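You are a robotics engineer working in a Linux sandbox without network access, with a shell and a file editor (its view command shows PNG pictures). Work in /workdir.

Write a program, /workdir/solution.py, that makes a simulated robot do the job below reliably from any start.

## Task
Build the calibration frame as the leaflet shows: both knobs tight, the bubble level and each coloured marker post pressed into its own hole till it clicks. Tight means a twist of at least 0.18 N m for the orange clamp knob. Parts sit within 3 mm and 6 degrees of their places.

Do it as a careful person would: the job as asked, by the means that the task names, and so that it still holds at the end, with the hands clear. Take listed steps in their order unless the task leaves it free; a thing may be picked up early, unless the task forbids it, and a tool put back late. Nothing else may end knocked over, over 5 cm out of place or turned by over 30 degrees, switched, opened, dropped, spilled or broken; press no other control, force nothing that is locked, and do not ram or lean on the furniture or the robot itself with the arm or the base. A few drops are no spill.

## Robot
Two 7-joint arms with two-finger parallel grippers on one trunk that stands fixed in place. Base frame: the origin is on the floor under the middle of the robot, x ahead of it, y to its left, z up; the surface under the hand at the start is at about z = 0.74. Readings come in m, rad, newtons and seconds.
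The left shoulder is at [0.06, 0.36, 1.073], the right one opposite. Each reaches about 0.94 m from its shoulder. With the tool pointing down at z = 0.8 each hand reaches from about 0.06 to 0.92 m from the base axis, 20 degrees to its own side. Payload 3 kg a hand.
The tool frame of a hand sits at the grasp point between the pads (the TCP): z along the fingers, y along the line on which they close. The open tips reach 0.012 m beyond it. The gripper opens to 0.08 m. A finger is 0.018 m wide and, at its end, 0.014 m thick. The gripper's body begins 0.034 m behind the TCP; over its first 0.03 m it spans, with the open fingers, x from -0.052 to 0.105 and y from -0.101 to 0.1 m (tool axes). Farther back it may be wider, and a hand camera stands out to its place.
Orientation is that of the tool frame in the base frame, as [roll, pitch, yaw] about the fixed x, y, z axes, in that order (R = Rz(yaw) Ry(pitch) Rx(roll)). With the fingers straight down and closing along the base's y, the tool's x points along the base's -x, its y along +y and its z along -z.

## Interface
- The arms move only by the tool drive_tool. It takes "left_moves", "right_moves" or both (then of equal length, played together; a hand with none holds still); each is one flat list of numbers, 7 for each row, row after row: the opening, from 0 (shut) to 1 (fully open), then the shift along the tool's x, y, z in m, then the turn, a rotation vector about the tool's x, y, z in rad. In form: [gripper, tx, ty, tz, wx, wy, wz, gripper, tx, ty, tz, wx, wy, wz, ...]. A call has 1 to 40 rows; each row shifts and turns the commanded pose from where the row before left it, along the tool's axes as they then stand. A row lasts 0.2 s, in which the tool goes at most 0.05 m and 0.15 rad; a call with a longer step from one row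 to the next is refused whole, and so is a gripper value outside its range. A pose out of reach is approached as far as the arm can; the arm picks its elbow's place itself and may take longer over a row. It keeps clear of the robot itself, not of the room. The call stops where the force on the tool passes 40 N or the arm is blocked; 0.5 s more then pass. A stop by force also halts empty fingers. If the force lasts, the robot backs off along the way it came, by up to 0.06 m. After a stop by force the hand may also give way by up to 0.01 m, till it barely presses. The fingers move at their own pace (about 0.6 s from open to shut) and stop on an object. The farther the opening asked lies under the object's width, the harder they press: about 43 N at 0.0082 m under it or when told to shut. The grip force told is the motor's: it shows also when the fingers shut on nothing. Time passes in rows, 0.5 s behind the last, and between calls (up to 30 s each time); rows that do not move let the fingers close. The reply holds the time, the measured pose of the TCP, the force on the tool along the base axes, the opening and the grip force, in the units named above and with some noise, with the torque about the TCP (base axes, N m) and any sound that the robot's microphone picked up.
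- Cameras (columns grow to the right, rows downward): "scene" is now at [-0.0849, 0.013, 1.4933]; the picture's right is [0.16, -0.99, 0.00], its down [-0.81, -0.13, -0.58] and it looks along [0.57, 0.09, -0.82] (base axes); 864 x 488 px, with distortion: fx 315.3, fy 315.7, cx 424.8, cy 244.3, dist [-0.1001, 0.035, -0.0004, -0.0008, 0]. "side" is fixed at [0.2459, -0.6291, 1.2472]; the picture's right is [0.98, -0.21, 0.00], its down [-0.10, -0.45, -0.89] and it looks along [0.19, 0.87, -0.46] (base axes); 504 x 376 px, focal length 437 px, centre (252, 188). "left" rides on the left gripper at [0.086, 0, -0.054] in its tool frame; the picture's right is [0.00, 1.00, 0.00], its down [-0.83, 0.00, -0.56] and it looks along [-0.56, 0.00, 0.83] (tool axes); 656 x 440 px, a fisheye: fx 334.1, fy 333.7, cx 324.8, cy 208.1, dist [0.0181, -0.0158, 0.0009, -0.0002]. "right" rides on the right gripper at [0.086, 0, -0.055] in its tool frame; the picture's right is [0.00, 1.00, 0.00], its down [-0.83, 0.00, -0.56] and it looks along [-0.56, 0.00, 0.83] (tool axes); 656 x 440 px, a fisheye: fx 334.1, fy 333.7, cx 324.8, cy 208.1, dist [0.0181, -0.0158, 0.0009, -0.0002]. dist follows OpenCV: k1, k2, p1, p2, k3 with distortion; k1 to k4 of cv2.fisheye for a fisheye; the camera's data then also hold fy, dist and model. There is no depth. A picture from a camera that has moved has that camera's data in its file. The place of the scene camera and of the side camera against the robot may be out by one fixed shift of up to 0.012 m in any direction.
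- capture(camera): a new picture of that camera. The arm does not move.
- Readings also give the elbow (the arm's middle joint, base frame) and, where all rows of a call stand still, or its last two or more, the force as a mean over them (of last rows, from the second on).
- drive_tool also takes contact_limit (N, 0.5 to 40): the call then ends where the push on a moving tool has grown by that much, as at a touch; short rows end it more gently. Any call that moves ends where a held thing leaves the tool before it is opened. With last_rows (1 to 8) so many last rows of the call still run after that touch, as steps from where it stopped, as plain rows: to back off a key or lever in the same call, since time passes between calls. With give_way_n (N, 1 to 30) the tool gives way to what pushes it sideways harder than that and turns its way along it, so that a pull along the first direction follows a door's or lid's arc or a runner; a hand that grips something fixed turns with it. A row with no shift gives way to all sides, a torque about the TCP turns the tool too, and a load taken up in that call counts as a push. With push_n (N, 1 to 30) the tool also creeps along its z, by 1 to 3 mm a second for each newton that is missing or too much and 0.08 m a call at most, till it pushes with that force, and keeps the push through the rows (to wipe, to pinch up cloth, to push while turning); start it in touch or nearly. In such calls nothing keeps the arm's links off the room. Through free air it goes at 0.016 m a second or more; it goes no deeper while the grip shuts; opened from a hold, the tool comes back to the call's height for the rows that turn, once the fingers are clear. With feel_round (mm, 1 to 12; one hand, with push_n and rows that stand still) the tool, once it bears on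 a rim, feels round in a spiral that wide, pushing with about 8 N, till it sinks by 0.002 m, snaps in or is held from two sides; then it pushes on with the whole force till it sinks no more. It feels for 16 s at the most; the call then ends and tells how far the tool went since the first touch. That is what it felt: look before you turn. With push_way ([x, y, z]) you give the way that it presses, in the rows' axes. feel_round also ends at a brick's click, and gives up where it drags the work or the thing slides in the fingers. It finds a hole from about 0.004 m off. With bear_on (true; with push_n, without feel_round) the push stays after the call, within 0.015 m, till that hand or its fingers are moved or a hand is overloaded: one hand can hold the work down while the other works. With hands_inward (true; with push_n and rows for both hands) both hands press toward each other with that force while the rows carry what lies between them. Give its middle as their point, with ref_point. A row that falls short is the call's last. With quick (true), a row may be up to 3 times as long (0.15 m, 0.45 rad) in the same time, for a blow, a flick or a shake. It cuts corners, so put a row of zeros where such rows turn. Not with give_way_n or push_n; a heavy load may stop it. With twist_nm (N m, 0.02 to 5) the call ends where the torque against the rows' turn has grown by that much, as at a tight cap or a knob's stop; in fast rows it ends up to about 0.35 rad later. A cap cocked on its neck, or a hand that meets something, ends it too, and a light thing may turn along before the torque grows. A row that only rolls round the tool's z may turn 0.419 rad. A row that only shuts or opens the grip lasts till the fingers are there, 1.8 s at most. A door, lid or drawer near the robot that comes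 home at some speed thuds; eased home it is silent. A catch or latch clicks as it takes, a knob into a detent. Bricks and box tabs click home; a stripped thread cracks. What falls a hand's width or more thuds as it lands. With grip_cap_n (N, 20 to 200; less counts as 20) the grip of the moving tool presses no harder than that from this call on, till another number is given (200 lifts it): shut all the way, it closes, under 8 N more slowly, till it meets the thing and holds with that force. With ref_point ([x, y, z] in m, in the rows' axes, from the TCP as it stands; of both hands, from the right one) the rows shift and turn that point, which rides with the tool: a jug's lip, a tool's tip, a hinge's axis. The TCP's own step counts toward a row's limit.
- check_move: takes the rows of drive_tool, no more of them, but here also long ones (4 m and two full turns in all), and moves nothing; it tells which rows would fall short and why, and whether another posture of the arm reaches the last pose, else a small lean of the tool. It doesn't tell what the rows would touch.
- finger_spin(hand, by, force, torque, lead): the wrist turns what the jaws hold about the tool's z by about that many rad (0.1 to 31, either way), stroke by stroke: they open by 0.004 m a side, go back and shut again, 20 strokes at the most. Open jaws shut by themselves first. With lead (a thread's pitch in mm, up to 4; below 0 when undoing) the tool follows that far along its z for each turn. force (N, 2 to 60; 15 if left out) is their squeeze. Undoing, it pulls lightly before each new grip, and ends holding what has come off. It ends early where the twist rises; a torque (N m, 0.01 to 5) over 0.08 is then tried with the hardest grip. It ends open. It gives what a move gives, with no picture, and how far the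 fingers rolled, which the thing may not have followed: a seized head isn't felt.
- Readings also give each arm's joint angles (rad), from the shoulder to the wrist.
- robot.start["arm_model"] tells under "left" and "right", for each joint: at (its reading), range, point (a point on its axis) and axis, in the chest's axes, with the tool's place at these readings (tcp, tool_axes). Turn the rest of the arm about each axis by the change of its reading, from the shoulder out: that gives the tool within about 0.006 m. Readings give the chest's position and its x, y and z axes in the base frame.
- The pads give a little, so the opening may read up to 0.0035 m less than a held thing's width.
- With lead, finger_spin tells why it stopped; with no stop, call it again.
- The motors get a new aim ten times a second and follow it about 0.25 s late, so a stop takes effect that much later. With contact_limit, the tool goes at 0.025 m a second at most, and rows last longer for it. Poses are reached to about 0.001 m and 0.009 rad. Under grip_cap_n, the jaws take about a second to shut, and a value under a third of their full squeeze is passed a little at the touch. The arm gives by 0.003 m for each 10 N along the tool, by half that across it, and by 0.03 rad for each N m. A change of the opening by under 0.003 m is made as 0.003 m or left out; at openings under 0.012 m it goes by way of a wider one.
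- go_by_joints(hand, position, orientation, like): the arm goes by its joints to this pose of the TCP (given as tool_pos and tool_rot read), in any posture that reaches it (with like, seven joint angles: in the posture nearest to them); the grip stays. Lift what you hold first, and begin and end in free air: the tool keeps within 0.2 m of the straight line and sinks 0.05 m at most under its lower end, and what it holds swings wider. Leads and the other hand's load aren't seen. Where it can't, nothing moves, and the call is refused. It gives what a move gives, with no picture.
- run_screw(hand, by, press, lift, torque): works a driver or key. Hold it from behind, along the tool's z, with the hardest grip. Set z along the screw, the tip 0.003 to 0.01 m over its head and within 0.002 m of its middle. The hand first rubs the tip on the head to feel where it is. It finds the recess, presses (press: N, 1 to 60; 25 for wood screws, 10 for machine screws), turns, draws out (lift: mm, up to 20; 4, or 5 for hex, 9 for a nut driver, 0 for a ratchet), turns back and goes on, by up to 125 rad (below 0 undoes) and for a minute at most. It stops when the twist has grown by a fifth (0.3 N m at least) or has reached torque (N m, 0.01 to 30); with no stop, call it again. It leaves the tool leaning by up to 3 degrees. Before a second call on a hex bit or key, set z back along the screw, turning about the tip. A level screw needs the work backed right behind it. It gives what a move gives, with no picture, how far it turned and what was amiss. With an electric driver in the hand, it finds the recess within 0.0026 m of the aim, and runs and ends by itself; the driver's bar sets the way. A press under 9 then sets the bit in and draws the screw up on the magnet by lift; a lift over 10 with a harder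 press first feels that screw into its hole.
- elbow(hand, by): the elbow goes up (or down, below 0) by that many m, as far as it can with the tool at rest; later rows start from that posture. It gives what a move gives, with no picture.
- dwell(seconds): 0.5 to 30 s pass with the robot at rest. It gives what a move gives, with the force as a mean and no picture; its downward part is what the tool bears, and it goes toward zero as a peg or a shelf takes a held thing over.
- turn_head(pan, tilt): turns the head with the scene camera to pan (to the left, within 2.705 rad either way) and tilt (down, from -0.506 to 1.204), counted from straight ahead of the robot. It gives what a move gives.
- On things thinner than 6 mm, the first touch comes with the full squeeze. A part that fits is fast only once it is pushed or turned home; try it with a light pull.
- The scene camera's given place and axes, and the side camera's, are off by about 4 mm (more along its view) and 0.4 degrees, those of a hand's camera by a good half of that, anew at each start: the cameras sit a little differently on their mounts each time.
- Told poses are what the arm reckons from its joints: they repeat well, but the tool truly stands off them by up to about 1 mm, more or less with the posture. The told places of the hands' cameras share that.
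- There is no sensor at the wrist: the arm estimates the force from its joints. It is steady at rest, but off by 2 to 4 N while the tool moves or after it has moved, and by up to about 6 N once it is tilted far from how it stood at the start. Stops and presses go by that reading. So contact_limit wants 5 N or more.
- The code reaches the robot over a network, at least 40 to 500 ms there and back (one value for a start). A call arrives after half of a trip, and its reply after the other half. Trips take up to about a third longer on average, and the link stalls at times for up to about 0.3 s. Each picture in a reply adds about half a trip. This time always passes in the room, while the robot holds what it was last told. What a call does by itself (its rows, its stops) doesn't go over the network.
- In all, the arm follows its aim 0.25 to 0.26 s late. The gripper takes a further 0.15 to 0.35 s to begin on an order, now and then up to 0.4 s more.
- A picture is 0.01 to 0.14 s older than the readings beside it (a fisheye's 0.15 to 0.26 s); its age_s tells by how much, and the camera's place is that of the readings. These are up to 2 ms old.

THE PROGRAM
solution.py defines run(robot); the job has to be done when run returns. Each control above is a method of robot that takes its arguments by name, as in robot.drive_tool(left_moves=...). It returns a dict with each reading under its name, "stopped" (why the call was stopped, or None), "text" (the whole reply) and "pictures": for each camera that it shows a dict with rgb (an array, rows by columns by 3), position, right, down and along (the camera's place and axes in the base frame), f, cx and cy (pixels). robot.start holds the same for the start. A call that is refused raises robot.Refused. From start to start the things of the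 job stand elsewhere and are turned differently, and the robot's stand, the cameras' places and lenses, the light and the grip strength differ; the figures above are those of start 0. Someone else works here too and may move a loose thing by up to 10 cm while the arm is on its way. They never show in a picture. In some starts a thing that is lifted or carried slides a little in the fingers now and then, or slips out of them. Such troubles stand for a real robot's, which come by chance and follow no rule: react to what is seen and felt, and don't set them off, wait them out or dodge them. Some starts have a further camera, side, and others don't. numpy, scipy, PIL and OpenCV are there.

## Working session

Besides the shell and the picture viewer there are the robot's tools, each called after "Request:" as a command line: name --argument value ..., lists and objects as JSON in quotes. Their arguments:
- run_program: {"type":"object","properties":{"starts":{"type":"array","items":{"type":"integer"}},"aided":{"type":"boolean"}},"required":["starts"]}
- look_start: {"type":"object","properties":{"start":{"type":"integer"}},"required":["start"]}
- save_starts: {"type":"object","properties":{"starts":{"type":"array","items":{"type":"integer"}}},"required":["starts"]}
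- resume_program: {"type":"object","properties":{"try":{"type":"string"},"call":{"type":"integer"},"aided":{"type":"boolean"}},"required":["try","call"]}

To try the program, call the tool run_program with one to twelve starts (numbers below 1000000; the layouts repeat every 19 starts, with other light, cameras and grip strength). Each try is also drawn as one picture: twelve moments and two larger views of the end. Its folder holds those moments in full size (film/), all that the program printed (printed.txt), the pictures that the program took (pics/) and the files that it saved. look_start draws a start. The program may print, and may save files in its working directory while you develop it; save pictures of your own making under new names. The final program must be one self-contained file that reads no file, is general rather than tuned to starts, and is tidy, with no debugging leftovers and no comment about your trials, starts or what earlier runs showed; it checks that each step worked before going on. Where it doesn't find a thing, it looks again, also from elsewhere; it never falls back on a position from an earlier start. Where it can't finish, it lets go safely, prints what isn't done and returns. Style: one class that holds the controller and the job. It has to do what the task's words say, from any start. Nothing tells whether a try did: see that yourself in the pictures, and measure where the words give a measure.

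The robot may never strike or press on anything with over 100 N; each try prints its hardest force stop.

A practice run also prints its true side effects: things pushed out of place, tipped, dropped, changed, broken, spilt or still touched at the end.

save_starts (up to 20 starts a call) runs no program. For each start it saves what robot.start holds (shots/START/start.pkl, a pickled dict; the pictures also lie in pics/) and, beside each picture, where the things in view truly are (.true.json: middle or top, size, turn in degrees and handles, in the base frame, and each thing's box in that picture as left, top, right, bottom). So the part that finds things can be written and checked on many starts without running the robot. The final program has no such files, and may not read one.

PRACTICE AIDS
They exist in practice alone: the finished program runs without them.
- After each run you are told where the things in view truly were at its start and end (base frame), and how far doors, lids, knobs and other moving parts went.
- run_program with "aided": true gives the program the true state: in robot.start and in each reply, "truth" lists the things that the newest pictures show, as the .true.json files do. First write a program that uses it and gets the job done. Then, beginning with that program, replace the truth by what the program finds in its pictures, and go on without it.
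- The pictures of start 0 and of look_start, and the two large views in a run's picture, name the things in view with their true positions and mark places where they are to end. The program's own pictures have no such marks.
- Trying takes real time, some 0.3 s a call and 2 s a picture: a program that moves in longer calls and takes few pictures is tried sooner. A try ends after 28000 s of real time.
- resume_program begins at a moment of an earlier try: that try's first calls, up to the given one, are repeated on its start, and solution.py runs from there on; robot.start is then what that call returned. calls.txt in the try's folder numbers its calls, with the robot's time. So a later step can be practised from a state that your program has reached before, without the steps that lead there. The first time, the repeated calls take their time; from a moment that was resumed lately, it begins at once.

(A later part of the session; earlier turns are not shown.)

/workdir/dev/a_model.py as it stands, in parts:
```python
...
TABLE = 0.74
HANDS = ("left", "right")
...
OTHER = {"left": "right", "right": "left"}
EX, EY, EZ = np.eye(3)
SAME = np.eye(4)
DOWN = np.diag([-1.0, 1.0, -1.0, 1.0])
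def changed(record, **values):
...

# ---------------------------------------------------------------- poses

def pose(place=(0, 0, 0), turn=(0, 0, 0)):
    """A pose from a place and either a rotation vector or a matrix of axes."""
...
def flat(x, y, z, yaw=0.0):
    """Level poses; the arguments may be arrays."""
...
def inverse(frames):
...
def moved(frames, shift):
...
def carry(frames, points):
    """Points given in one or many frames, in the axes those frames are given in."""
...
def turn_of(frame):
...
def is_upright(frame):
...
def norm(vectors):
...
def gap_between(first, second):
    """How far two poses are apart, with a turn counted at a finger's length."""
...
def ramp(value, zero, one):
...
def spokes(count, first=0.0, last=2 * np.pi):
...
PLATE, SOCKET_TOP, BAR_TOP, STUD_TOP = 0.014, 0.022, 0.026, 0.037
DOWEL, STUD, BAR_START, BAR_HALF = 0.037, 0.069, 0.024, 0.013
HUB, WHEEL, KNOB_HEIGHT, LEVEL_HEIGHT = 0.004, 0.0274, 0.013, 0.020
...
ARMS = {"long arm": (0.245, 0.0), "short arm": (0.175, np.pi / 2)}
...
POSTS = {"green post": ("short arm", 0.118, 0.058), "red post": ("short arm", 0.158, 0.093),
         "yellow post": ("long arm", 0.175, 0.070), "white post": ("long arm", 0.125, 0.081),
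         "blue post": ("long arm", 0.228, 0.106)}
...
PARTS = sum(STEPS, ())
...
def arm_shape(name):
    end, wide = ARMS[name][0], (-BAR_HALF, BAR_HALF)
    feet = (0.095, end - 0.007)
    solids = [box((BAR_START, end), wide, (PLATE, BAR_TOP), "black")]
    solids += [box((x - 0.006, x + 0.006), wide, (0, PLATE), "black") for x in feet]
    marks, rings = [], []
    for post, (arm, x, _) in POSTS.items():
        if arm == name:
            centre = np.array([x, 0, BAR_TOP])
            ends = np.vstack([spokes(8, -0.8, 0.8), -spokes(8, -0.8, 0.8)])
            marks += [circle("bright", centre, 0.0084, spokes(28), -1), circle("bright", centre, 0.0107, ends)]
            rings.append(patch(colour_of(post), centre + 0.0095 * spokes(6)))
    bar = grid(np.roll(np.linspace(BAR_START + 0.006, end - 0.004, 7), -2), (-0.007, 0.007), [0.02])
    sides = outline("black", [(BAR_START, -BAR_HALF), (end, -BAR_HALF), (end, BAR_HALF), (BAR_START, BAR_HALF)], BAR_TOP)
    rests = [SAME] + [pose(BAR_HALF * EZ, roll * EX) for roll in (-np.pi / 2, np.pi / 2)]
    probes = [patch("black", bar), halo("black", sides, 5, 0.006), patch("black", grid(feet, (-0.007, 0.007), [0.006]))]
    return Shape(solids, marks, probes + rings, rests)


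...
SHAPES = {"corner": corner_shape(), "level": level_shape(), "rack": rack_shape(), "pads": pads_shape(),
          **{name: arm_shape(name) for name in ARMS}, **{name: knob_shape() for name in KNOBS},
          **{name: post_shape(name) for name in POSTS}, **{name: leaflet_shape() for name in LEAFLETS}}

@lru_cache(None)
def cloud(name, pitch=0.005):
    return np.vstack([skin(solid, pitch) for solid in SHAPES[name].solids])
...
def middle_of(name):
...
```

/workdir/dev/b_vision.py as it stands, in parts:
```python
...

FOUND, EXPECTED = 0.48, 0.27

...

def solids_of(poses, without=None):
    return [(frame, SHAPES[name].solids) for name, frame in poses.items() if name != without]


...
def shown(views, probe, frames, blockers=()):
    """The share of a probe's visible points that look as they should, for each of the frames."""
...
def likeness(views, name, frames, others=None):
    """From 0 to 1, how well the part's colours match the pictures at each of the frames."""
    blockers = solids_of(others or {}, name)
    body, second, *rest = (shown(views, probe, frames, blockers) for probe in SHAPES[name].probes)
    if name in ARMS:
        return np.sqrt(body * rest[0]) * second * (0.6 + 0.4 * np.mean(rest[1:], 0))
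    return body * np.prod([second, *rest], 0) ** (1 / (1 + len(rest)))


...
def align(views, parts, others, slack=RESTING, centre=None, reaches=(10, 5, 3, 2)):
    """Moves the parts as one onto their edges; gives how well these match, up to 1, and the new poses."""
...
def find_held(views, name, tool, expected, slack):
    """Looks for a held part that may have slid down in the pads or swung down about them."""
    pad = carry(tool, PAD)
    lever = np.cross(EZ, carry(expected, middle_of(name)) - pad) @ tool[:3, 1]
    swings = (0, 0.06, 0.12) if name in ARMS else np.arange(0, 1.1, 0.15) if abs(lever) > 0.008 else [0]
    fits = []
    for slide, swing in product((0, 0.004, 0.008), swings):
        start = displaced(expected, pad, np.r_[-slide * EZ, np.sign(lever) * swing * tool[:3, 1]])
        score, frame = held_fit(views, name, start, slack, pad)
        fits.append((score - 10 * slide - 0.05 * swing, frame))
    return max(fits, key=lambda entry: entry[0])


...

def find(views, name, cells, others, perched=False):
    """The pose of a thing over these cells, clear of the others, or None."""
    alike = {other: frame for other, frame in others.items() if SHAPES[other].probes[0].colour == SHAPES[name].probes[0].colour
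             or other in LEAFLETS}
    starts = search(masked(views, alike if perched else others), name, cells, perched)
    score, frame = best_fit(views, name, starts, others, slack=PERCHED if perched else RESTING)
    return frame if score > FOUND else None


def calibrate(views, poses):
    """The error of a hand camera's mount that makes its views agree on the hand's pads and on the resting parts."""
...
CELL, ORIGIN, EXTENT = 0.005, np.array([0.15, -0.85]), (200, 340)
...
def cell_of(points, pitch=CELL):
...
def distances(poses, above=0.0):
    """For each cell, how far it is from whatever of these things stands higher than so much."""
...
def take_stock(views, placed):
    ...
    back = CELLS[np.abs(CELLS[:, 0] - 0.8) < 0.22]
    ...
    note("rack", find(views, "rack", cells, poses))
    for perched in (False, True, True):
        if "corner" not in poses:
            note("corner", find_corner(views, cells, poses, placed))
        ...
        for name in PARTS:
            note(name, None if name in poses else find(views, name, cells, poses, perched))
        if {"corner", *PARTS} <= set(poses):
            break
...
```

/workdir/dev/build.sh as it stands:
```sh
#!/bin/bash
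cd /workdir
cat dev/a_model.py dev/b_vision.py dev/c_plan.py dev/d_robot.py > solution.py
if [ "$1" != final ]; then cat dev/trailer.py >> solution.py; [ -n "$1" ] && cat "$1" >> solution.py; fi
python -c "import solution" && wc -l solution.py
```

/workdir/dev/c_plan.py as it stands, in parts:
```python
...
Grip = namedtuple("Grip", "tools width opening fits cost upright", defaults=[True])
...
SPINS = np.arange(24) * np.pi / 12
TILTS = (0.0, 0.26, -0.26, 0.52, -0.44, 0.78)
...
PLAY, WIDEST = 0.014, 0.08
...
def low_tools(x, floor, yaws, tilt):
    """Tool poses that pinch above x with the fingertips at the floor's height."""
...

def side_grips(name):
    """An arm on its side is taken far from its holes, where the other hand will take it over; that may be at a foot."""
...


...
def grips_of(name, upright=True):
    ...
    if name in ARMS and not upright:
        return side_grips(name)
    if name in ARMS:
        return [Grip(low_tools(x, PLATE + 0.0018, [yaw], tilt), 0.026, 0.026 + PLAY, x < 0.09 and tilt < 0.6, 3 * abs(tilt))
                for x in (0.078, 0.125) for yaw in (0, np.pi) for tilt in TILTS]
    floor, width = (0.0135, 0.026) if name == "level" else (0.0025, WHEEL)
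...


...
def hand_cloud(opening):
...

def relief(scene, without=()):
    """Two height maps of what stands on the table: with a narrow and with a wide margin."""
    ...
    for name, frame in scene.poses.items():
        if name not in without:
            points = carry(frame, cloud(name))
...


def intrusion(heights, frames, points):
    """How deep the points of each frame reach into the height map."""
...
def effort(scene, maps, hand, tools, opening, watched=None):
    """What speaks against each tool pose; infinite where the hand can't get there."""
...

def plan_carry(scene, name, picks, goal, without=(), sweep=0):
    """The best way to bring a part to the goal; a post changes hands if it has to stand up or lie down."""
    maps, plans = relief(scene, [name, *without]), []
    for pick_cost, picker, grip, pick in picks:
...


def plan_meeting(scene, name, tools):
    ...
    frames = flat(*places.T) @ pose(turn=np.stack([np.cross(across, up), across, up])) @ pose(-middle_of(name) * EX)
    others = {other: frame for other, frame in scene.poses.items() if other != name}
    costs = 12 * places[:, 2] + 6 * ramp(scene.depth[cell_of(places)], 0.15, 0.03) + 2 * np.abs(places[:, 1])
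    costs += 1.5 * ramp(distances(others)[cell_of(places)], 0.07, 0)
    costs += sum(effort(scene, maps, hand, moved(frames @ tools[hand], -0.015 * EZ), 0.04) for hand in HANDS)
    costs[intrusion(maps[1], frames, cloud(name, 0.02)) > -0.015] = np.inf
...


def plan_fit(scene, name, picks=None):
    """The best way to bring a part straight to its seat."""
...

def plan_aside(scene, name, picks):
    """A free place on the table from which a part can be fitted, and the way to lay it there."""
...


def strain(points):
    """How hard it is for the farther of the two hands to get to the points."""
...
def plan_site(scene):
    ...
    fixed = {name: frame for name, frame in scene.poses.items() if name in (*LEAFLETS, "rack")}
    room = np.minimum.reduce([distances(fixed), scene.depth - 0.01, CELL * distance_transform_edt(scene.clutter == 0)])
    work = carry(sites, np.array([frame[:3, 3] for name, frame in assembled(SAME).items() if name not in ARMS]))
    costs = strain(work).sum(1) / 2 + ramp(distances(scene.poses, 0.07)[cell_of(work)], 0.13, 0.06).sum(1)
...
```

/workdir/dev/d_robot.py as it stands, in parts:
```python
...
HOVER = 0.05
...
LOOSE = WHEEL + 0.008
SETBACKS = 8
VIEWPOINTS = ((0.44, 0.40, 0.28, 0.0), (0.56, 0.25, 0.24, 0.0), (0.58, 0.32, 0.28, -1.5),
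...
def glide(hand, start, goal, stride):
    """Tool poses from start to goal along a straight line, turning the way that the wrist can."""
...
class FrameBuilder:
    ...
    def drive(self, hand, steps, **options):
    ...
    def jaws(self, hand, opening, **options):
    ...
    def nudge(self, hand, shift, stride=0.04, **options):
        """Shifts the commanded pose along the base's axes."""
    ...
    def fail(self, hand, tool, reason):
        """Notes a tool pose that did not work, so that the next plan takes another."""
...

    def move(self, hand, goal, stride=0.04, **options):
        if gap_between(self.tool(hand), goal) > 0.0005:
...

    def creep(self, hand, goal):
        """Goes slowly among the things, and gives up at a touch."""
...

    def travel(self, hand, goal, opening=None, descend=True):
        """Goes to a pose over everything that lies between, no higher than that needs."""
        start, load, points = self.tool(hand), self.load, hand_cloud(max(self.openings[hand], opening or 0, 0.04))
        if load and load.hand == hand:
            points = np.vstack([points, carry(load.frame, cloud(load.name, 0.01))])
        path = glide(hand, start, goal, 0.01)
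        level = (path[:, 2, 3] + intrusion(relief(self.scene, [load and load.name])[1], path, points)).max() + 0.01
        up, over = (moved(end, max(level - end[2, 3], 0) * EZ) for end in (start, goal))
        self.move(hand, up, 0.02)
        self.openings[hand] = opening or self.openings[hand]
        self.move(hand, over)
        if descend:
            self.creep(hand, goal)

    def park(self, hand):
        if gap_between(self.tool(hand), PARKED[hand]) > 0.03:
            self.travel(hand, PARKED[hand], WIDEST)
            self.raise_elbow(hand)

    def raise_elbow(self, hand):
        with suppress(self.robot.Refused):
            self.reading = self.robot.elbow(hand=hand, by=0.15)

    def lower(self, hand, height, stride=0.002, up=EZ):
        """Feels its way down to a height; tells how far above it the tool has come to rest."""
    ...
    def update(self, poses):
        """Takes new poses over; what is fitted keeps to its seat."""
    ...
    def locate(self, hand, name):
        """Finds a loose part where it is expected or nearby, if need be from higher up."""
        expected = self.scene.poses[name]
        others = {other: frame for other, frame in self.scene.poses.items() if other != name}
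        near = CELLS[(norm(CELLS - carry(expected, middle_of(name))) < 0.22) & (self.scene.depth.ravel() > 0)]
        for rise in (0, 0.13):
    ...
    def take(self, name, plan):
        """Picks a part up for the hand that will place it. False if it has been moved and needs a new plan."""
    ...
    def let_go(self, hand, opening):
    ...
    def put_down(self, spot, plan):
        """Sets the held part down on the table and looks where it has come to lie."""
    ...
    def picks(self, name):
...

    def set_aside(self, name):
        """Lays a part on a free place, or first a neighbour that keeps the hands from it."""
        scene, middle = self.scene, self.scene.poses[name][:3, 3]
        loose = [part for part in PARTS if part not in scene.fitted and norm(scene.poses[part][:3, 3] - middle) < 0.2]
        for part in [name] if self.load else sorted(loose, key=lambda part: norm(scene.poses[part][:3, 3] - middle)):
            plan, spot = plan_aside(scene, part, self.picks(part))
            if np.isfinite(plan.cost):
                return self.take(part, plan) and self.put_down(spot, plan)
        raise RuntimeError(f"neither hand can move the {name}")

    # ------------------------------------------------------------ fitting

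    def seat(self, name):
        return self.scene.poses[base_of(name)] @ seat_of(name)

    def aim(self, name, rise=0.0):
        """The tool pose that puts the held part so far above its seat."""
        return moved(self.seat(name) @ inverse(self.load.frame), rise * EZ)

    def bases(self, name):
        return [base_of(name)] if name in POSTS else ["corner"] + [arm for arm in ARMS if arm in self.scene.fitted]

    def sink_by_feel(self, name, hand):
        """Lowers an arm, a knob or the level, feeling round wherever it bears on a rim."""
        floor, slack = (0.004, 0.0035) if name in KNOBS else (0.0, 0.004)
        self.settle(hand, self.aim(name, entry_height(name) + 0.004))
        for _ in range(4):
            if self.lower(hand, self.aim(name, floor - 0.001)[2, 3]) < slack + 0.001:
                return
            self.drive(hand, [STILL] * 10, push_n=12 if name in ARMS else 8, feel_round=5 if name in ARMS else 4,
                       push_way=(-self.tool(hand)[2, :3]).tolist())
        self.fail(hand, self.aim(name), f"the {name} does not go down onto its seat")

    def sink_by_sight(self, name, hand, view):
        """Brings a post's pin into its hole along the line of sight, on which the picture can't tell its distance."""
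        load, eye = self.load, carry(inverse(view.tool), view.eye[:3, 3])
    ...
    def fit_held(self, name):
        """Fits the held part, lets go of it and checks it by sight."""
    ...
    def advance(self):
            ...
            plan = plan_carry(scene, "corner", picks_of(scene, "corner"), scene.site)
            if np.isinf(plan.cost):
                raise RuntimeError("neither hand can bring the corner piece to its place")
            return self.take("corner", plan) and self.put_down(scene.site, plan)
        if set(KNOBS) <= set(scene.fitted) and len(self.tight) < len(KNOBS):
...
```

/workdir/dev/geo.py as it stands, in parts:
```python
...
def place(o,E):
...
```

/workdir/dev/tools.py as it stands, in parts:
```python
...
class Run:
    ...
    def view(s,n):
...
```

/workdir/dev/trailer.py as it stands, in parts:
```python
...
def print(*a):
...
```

View /workdir/pics/v.png

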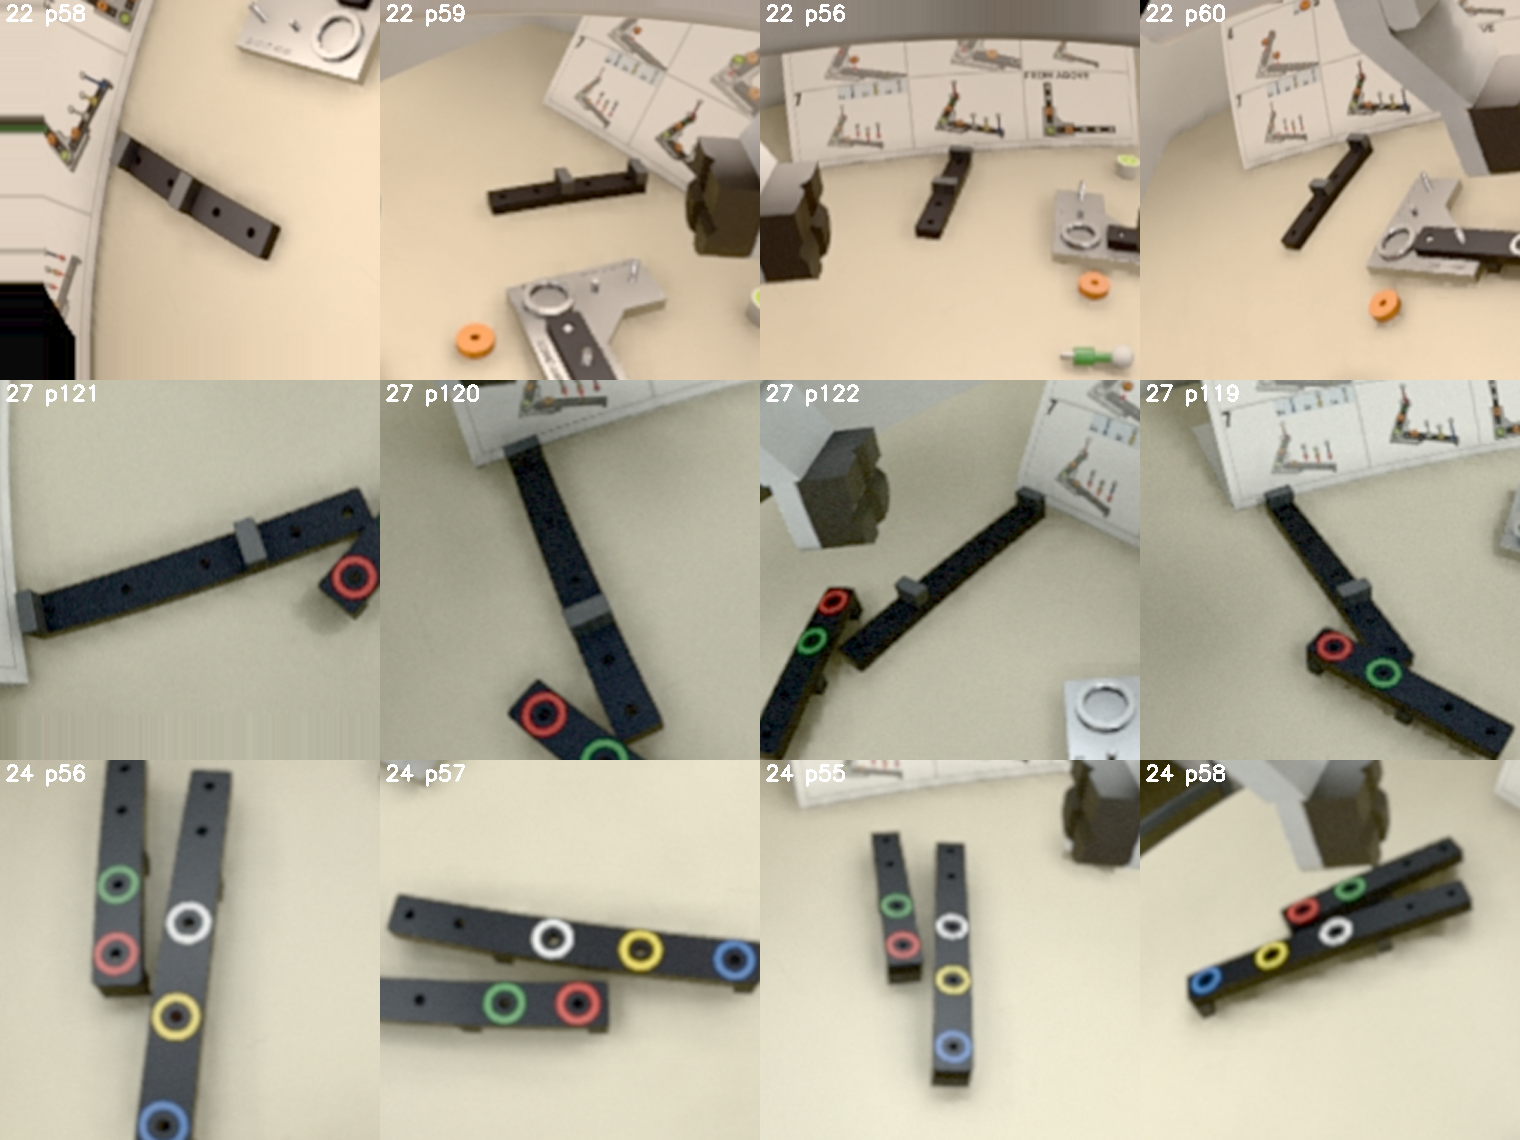

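```bash
cd /workdir; mkdir -p dev/bak7; cp dev/[abcd]_*.py dev/bak7/; python - <<'E'
import re
def sub(f,a,b):
    s=open(f).read(); assert s.count(a)==1,(f,a,s.count(a)); open(f,'w').write(s.replace(a,b))
A,B,C,D=['dev/'+x for x in ('a_model.py','b_vision.py','c_plan.py','d_robot.py')]
sub(A,"""    rests = [SAME] + [pose(BAR_HALF * EZ, roll * EX) for roll in (-np.pi / 2, np.pi / 2)]
""","""    rests = [SAME, *(pose(BAR_HALF * EZ, roll * EX) for roll in (-np.pi / 2, np.pi / 2)), pose(BAR_TOP * EZ, np.pi * EX)]
""")
s=open(C).read()
a=s.index("def side_grips"); b=s.index("@lru_cache(None)\ndef grips_of")
s=s[:a]+'''def fallen_grips(name):
    """An arm on its side or back is taken far from its holes, where the other hand will take it over."""
    *sides, back = SHAPES[name].rests[1:]
    thick = BAR_TOP - PLATE if name == "long arm" else BAR_TOP
    holds = [(rest, 0.168, 0.005, thick, tilt) for rest in sides for tilt in (0, 0.26, 0.52)]
    holds += [(back, x, 0.002, 2 * BAR_HALF, tilt) for x in (0.125, 0.168) for tilt in (0.44, 0.7)]
    return [Grip(inverse(rest) @ moved(low_tools(x, floor, [yaw], away * tilt), carry(rest, (BAR_TOP - width / 2) * EZ) * EY),
                 width, width + PLAY, True, 1 + tilt, False)
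            for rest, x, floor, width, tilt in holds for yaw, away in ((0, 1), (np.pi, -1))]


'''+s[b:]
s=s.replace("return side_grips(name)","return fallen_grips(name)")
s=s.replace("""        return [Grip(low_tools(x, PLATE + 0.0018, [yaw], tilt), 0.026, 0.026 + PLAY, x < 0.09 and tilt < 0.6, 3 * abs(tilt))
                for x in (0.078, 0.125) for yaw in (0, np.pi) for tilt in TILTS]""",
"""        return [Grip(low_tools(x, PLATE + 0.0018, [yaw], tilt), 0.026, 0.026 + PLAY, x < 0.09 and tilt < 0.6, 3 * abs(tilt))
                for x in (0.078, 0.125, ARMS[name][0] - 0.035) for yaw in (0, np.pi) for tilt in TILTS]""")
s=s.replace('''def strain(points):''','''def plan_drag(scene, name):
    """How shut fingertips, bearing on a part, can draw it out into the open: (cost, hand, tool, shift)."""
    points, maps = carry(scene.poses[name], cloud(name)), relief(scene, [name])
    room, shifts = room_on(scene, without(scene.poses, name)), 0.04 * spokes(24)
    on_the_way = points + np.linspace(0.2, 1, 5)[:, None, None, None] * shifts[:, None, None].swapaxes(0, 1)[0]
    shift = shifts[np.sqrt(np.clip(room[cell_of(on_the_way)], 0, 0.1)).mean((0, 2)).argmax()]
    tops = points[points[:, 2] > points[:, 2].max() - 0.001]
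    spots, yaws = np.repeat(tops, len(SPINS), 0), np.tile(SPINS, len(tops))
    tools, options = flat(*spots.T, yaws) @ DOWN @ pose(-0.012 * EZ), []
    for hand in HANDS:
        costs = sum(effort(scene, maps, hand, moved(tools, t * shift), 0) for t in (0, 0.5, 1))
        costs += 100 * norm(spots - points.mean(0))
        options.append((costs.min(), hand, tools[costs.argmin()], shift))
    return min(options, key=lambda option: option[0])


def strain(points):''')
s=s.replace("shifts[:, None, None].swapaxes(0, 1)[0]","shifts[:, None]")
s=s.replace('''def plan_aside(scene, name, picks):''','''def without(poses, name):
    return {other: frame for other, frame in poses.items() if other != name}


def room_on(scene, poses, rim=0.02):
    """For each cell, how far it is from these things, from clutter and from the table's rim."""
    return np.minimum.reduce([distances(poses), scene.depth - rim, CELL * distance_transform_edt(scene.clutter == 0)])


def plan_aside(scene, name, picks):''')
s=s.replace('''    others = {other: frame for other, frame in scene.poses.items() if other != name}
    room = np.minimum.reduce([distances(others), distances(whole), scene.depth - 0.02,
                              CELL * distance_transform_edt(scene.clutter == 0)])
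''','''    others = without(scene.poses, name)
    room = np.minimum(room_on(scene, others), distances(whole))
''')
s=s.replace('''    room = np.minimum.reduce([distances(fixed), scene.depth - 0.01, CELL * distance_transform_edt(scene.clutter == 0)])
''','''    room = room_on(scene, fixed, 0.01)
''')
s=s.replace('''    others = {other: frame for other, frame in scene.poses.items() if other != name}
    costs = 12 *''','''    costs = 12 *''').replace("1.5 * ramp(distances(others)[cell_of(places)], 0.07, 0)","1.5 * ramp(distances(without(scene.poses, name))[cell_of(places)], 0.07, 0)")
s=s.replace("def relief(scene, without=()):","def relief(scene, left_out=()):").replace("if name not in without:","if name not in left_out:")
s=s.replace("def plan_carry(scene, name, picks, goal, without=(), sweep=0):","def plan_carry(scene, name, picks, goal, left_out=(), sweep=0):").replace("relief(scene, [name, *without])","relief(scene, [name, *left_out])")
s=s.replace('''def without(poses, name):
    return {other: frame for other, frame in poses.items() if other != name}


''','')
open(C,'w').write(s)
sub(A,'''# ---------------------------------------------------------------- poses
''','''def without(poses, name):
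    return {other: frame for other, frame in poses.items() if other != name}


# ---------------------------------------------------------------- poses
''')
sub(B,'''def solids_of(poses, without=None):
    return [(frame, SHAPES[name].solids) for name, frame in poses.items() if name != without]''','''def solids_of(poses, left_out=None):
    return [(frame, SHAPES[name].solids) for name, frame in without(poses, left_out).items()]''')
sub(B,'''    for slide, swing in product((0, 0.004, 0.008), swings):''','''    for slide, swing in product(0.004 * np.arange(8 if name in POSTS and is_upright(expected) else 3), swings):''')
sub(B,"fits.append((score - 10 * slide - 0.05 * swing, frame))","fits.append((score - 10 * min(slide, 0.008) - 0.05 * swing, frame))")
s=open(D).read()
s=s.replace('''        expected = self.scene.poses[name]
        others = {other: frame for other, frame in self.scene.poses.items() if other != name}
''','''        expected, others = self.scene.poses[name], without(self.scene.poses, name)
''')
a=s.index("    def move(self"); b=s.index("    def creep(")
s=s[:a]+'''    def follow(self, hand, path, **options):
        steps = [(*step[:3, 3], *turn_of(step)) for step in inverse(path[:-1]) @ path[1:]]
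        if self.drive(hand, steps, **options):
            self.fail(hand, path[-1], f"the {hand} hand was stopped on its way")

    def move(self, hand, goal, stride=0.04, **options):
        if gap_between(self.tool(hand), goal) > 0.0005:
            self.follow(hand, glide(hand, self.tool(hand), goal, stride), **options)

'''+s[b:]
a=s.index("    def travel(self"); b=s.index("    def park(")
s=s[:a]+'''    def travel(self, hand, goal, opening=None, descend=True):
        """Goes to a pose over everything that lies between. A held part is lifted only where it has to be."""
        start, load, points = self.tool(hand), self.load, hand_cloud(max(self.openings[hand], opening or 0, 0.04))
        loaded = load and load.hand == hand
        if loaded:
            points = np.vstack([points, carry(load.frame, cloud(load.name, 0.01))])
        path = glide(hand, start, goal, 0.02)
        clear = path[:, 2, 3] + intrusion(relief(self.scene, [load and load.name])[1], path, points) + 0.01
        if loaded and norm(start[2, :3] - goal[2, :3]) < 0.1:
            rows_apart = np.abs(np.arange(len(path)) - np.arange(len(path))[:, None])
            heights = (clear - 0.015 * np.maximum(rows_apart - 2, 0)).max(1)
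            path[:, 2, 3] = np.maximum(heights, np.minimum(path[:, 2, 3], start[2, 3]))
        else:
            path = glide(hand, *(moved(end, max(clear.max() - end[2, 3], 0) * EZ) for end in (start, goal)), 0.04)
        self.move(hand, path[0], 0.02)
        self.openings[hand] = opening or self.openings[hand]
        self.follow(hand, path)
        if goal[2, 3] > path[-1, 2, 3]:
            self.move(hand, goal, 0.02)
        if descend:
            self.creep(hand, goal)

'''+s[b:]
a=s.index("    def set_aside(self"); b=s.index("    # ------------------------------------------------------------ fitting")
s=s[:a]+'''    def set_aside(self, name):
        """Lays a part on a free place. If it can't be taken, it is first drawn out into the open."""
        plan, spot = plan_aside(self.scene, name, self.picks(name))
        if np.isfinite(plan.cost):
            return self.take(name, plan) and self.put_down(spot, plan)
        if self.load:
            raise RuntimeError(f"there is no room to lay the {name} down")
        return self.drag(name)

    def drag(self, name):
        cost, hand, tool, shift = plan_drag(self.scene, name)
        if np.isinf(cost):
            raise RuntimeError(f"neither hand can move the {name}")
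        expected = self.scene.poses[name]
        self.park(OTHER[hand])
        self.travel(hand, moved(tool, HOVER * EZ), WHEEL + PLAY)
        self.locate(hand, name)
        if norm(carry(self.scene.poses[name] - expected, middle_of(name))) < 0.004:
            self.jaws(hand, 0)
            self.lower(hand, tool[2, 3] - 0.002, 0.005)
            self.nudge(hand, shift, 0.004, push_n=6)
            self.let_go(hand, 0)
            self.jaws(hand, WHEEL + PLAY)
            self.update({name: moved(expected, shift)})
            self.locate(hand, name)

    def hindrance(self, name):
        """The loose part to lay elsewhere when this one can't be fitted: a neighbour that is to blame, or itself."""
        for part in PARTS:
            if part not in (name, *self.scene.fitted):
                if np.isfinite(plan_fit(changed(self.scene, poses=without(self.scene.poses, part)), name).cost):
                    return part
        return name

'''+s[b:]
s=s.replace('''        if np.isinf(plan.cost):
            return self.set_aside(name)
        return self.take(name, plan) and self.fit_held(name)''','''        if np.isinf(plan.cost):
            return self.set_aside(self.hindrance(name))
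        return self.take(name, plan) and self.fit_held(name)''')
s=s.replace("SETBACKS = 8","SETBACKS = 30")
open(D,'w').write(s)
E
dev/build.sh; cat dev/t7.py; python dev/t28.py 037_start22 -10 1 037_start27 -10 0 037_start24 -10 0
```

```text
1913 solution.py
exec(open('/workdir/dev/layouts.py').read().split("if __name__")[0])
import time,os
def scene_of(n):
    if os.path.exists('/tmp/scene%d.pkl'%n):
        sc=pickle.load(open('/tmp/scene%d.pkl'%n,'rb'))
    else:
        P=true_poses(truth_of(n)); top=np.zeros(EXTENT,bool)
        x0=P['rack'][0,3]-0.215
        top=((CELLS[:,0]>x0)&(CELLS[:,1]<0.58)).reshape(EXTENT)
        if 'leaflet' not in P: P['leaflet']=flat(x0+0.45,0.05,TABLE)@SHAPES['leaflet'].rests[0]
        sc=SimpleNamespace(poses=P,fitted=[],depth=CELL*distance_transform_edt(top),clutter=np.zeros(EXTENT,np.uint8))
    sc.failures=[]
    return sc
def picture(sc,site):
    im=np.dstack([sc.clutter*255,(sc.depth>0)*90,(distances(sc.poses)==0)*255]).astype('uint8')
    if site is not None: im[distances(assembled(site))==0,0]=255
    return cv2.resize(np.ascontiguousarray(im[20:170,50:300][::-1,::-1]),None,fx=1.3,fy=1.3)
if __name__=='__main__':
  ims=[]
  for n in map(int,sys.argv[2:]):
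    sc=scene_of(n); t=time.time(); cost,site=plan_site(sc); t=time.time()-t; ims.append(picture(sc,site))
    if site is None: print(n,'NONE'); continue
    out=[]; sc.site=site; whole=assembled(site)
    def aside(name):
        global sc
        p,spot=plan_aside(sc,name,list(picks_of(sc,name))); out.append('ASIDE %s %s %.1f'%(name[:6],p.picker and p.picker[0],p.cost))
        if spot is not None: sc=with_pose(sc,{name:spot})
    for name in PARTS:
        if in_the_way(sc,name,site,0.012): aside(name)
    p=plan_carry(sc,'corner',picks_of(sc,'corner'),site); out.append('cor %s %.1f'%(p.picker and p.picker[0],p.cost)); sc=with_pose(sc,{'corner':site})
    for name in PARTS:
        p=plan_fit(sc,name)
        if np.isinf(p.cost): aside(name); p=plan_fit(sc,name)
        out.append('%s %s%s %.1f'%(name[:3],p.picker and p.picker[0],p.placer and p.placer[0],p.cost)); sc=with_pose(sc,{name:whole[name]})
        if name=='second knob': r=plan_tightening(sc); out.append('hold %s %.1f'%(r[1] and r[1][0],r[0]))
    print(n,'%.0fs %.1f'%(t,cost),np.round([*site[:2,3],yaw_of(site)],2),', '.join(out))
  sheet(ims,5,'sites'+sys.argv[1])
037_start22 ['long arm'] missing [] 26s
    {'leaflet': [0.85], 'other l': [0.7], 'rack': [0.81], 'corner': [0.95, 0.32, 0.33, 0.95], 'long ar': [0.76, 0.0, 0.0, 0.76, 0.76], 'first k': [0.0, 0.98], 'green p': [0.0, 0.73], 'red pos': [0.88], 'yellow ': [0.02, 0.81], 'white p': [0.58], 'blue po': [0.85], 'short a': [0.56], 'second ': [0.97], 'level': [0.97]}
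      corner steel corner piece [ 0.3  2.6 -0.1] 0.0 0
      long arm long frame arm [ 1.2  1.6 -0.7] 0.0 0
      white post white marker post [0.7 2.2 0.5] 0.1 0
      blue post blue marker post [0.3 2.3 0.8] 0.1 0
      short arm short frame arm [ 1.   3.5 -0.1] 180.0 180
      first knob orange clamp knob [0.9 2.4 0.4] 0.0 0
      second knob orange clamp knob [1.3 1.7 0.3] 0.0 0
      level bubble level [ 1.   2.5 -0.1] 0.0 0
      green post green marker post [0.6 2.1 0.7] 86.7 87
      yellow post yellow marker post [4.  1.1 0.3] 87.5 88
037_start27 [] missing [] 25s
    {'leaflet': [0.92], 'other l': [0.91], 'rack': [0.88], 'corner': [0.96, 0.43, 0.36], 'green p': [0.0, 0.87], 'red pos': [0.85], 'yellow ': [0.01, 0.84], 'white p': [0.72], 'blue po': [0.86], 'long ar': [0.49], 'short a': [0.82], 'first k': [0.98], 'second ': [0.98], 'level': [0.97]}
      long arm long frame arm [140.6   9.5  -0.1] 90.0 180
037_start24 [] missing [] 22s
    {'leaflet': [0.93], 'other l': [0.93], 'rack': [0.89], 'corner': [0.96, 0.96, 0.38], 'green p': [0.0, 0.87], 'red pos': [0.81], 'yellow ': [0.01, 0.84], 'white p': [0.6], 'blue po': [0.83], 'long ar': [0.69], 'short a': [0.74], 'first k': [0.98], 'second ': [0.97], 'level': [0.92]}
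```

```bash
cd /workdir; cat > dev/t31.py <<'E'
exec(open('/workdir/dev/tools.py').read())
ims=[]
for tag,name,n in (('037_start27','long arm',-10),('037_start27','long arm',-20),('037_start27','long arm',-30),('037_start22','short arm',-10),('037_start22','short arm',-20),('033_start13','long arm',-10)):
    r=Run(tag); n%=len(r.pics); vs=[r.view(k) for k in range(n,n+10)]
    t=[t for v in vs for t in v.truth if t['name'].startswith(name[:5]) and 'arm' in t['name']][0]
    lo,hi=cloud(name).min(0),cloud(name).max(0)
    res=[]
    for k,rest in enumerate(SHAPES[name].rests):
      for flip in (0,np.pi):
        T=flat(*t['centre'][:2],TABLE,np.radians(t['yaw'])+flip)@rest
        T=moved(T,(np.array(t['centre'])-carry(T,(lo+hi)/2))*(1,1,0))
        m,p=align(vs,{name:T},{}); T=p[name]
        res.append((round(float(m*likeness(vs,name,T[None])[0]),2),k,int(flip>0),round(float(m),2),[round(float(shown(vs,pr,T[None])[0]),2) for pr in SHAPES[name].probes],T))
    res.sort(key=lambda e:-e[0]); print(tag,t['tilt'],t['yaw'])
    for e in res[:4]: print('   ',e[:5])
E
python dev/t31.py
```

```text
037_start27 180 5.0
    (0.51, 3, 0, 1.0, [0.98, 0.89, 0.92, 0.0, 0.03, 0.0])
    (0.48, 3, 1, 0.99, [0.98, 0.89, 0.81, 0.0, 0.02, 0.0])
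    (0.38, 2, 0, 0.77, [0.93, 0.85, 0.95, 0.0, 0.18, 0.0])
    (0.32, 1, 0, 0.68, [0.83, 0.83, 0.95, 0.0, 0.2, 0.0])
037_start27 180 5.0
    (0.49, 3, 0, 1.0, [0.98, 0.9, 0.84, 0.0, 0.0, 0.0])
    (0.46, 3, 1, 0.95, [0.97, 0.89, 0.83, 0.0, 0.01, 0.0])
    (0.38, 2, 0, 0.74, [0.94, 0.9, 0.89, 0.0, 0.12, 0.0])
    (0.32, 1, 1, 0.64, [0.93, 0.9, 0.86, 0.0, 0.13, 0.0])
037_start27 180 5.0
    (0.51, 3, 0, 1.0, [0.98, 0.9, 0.91, 0.0, 0.03, 0.0])
    (0.44, 3, 1, 0.93, [0.98, 0.87, 0.81, 0.0, 0.02, 0.0])
    (0.4, 2, 0, 0.76, [0.95, 0.88, 0.95, 0.0, 0.12, 0.0])
    (0.33, 1, 1, 0.69, [0.94, 0.89, 0.83, 0.0, 0.12, 0.0])
037_start22 180 -34.0
    (0.56, 3, 0, 1.0, [0.98, 0.99, 0.9, 0.0, 0.0])
    (0.43, 3, 1, 1.0, [0.99, 0.99, 0.52, 0.0, 0.0])
    (0.41, 2, 0, 0.75, [0.92, 0.99, 0.93, 0.0, 0.0])
    (0.35, 1, 0, 0.7, [0.81, 0.98, 0.88, 0.0, 0.0])
037_start22 180 -34.0
    (0.55, 3, 0, 1.0, [0.98, 0.99, 0.88, 0.0, 0.0])
    (0.42, 3, 1, 1.0, [0.98, 0.99, 0.51, 0.0, 0.01])
    (0.41, 2, 0, 0.75, [0.9, 0.99, 0.93, 0.0, 0.0])
    (0.36, 1, 1, 0.79, [0.91, 0.99, 0.64, 0.0, 0.01])
033_start13 90 178.0
    (0.75, 1, 0, 1.0, [0.96, 0.95, 0.99, 0.66, 0.3, 0.59])
    (0.62, 3, 0, 1.0, [0.89, 0.98, 0.99, 0.31, 0.04, 0.19])
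    (0.46, 2, 0, 0.8, [0.94, 0.99, 0.83, 0.15, 0.17, 0.11])
    (0.36, 3, 1, 0.92, [0.87, 0.97, 0.49, 0.02, 0.02, 0.0])
```

```bash
cd /workdir; cat > dev/ed.py <<'E'
def sub(f,a,b):
    s=open(f).read(); assert s.count(a)==1,(f,a,s.count(a)); open(f,'w').write(s.replace(a,b))
A,B,C,D=['/workdir/dev/'+x for x in ('a_model.py','b_vision.py','c_plan.py','d_robot.py')]
E
python - <<'E'
exec(open('/workdir/dev/ed.py').read())
sub(B,"""        return np.sqrt(body * rest[0]) * second * (0.6 + 0.4 * np.mean(rest[1:], 0))
""","""        rings, on_its_back = 0.4 * np.mean(rest[1:], 0), frames[:, 2, 2] < -0.5
        return np.sqrt(body * rest[0]) * second * np.where(on_its_back, 0.75 - rings, 0.6 + rings)
""")
sub(B,"FOUND, EXPECTED = 0.48, 0.27","SURE, FOUND, EXPECTED = 0.68, 0.48, 0.27")
sub(B,"def find(views, name, cells, others, perched=False):","def find(views, name, cells, others, perched=False, least=FOUND):")
sub(B,"    return frame if score > FOUND else None\n\n\ndef calibrate","    return frame if score > least else None\n\n\ndef calibrate")
sub(B,"    for perched in (False, True, True):\n","    for perched, least in ((False, SURE), (False, FOUND), (True, FOUND), (True, FOUND)):\n")
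sub(B,"find(views, name, cells, poses, perched))\n        if {","find(views, name, cells, poses, perched, least))\n        if {")
E
python dev/t28.py 037_start22 -10 1 037_start27 -10 0 037_start27 -20 0 037_start27 -30 0 037_start24 -10 0 033_start13 -10 0 | cut -c1-400 | grep -v "marker post\|clamp knob\|bubble"
```

```text
037_start22 ['long arm'] missing [] 25s
    {'leaflet': [0.85], 'other l': [0.7], 'rack': [0.81], 'corner': [0.95, 0.32, 0.33, 0.95], 'long ar': [0.76, 0.0, 0.0, 0.76, 0.76], 'first k': [0.0, 0.98], 'green p': [0.0, 0.73], 'red pos': [0.88], 'yellow ': [0.02, 0.81], 'white p': [0.58], 'blue po': [0.85], 'short a': [0.7], 'second ': [0.97], 'level': [0.97]}
      corner steel corner piece [ 0.3  2.6 -0.1] 0.0 0
      long arm long frame arm [ 1.2  1.6 -0.7] 0.0 0
      short arm short frame arm [ 1.   3.5 -0.1] 180.0 180
037_start27 [] missing [] 30s
    {'leaflet': [0.92], 'other l': [0.91], 'rack': [0.88], 'corner': [0.96, 0.43, 0.36], 'green p': [0.0, 0.87], 'red pos': [0.85], 'yellow ': [0.01, 0.84], 'white p': [0.72], 'blue po': [0.86], 'long ar': [0.65, 0.65], 'short a': [0.82], 'first k': [0.98], 'second ': [0.98], 'level': [0.97]}
      long arm long frame arm [63.2  5.1  0.1] 180.0 180
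037_start27 [] missing [] 28s
    {'leaflet': [0.92], 'other l': [0.86], 'rack': [0.88], 'corner': [0.98, 0.39, 0.41], 'green p': [0.0, 0.86], 'red pos': [0.69], 'yellow ': [0.01, 0.87], 'white p': [0.7], 'blue po': [0.78], 'long ar': [0.61, 0.62], 'short a': [0.82], 'first k': [0.98], 'second ': [0.97], 'level': [0.98]}
037_start27 [] missing [] 27s
    {'leaflet': [0.91], 'other l': [0.9], 'rack': [0.89], 'corner': [0.95, 0.95, 0.4], 'green p': [0.0, 0.89], 'red pos': [0.82], 'yellow ': [0.02, 0.87], 'white p': [0.74], 'blue po': [0.84], 'long ar': [0.63, 0.64], 'short a': [0.8], 'first k': [0.98], 'second ': [0.98], 'level': [0.98]}
037_start24 [] missing [] 25s
    {'leaflet': [0.93], 'other l': [0.93], 'rack': [0.89], 'corner': [0.96, 0.96, 0.38], 'green p': [0.0, 0.87], 'red pos': [0.81], 'yellow ': [0.01, 0.84], 'white p': [0.6], 'blue po': [0.83], 'long ar': [0.69], 'short a': [0.74], 'first k': [0.98], 'second ': [0.97], 'level': [0.92]}
033_start13 [] missing [] 25s
    {'leaflet': [0.9], 'other l': [0.85], 'rack': [0.85], 'corner': [0.83, 0.32, 0.36], 'green p': [0.0, 0.84], 'red pos': [0.81], 'yellow ': [0.01, 0.7], 'white p': [0.62], 'blue po': [0.93], 'long ar': [0.75], 'short a': [0.83], 'first k': [0.99], 'second ': [0.99], 'level': [0.98]}
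```

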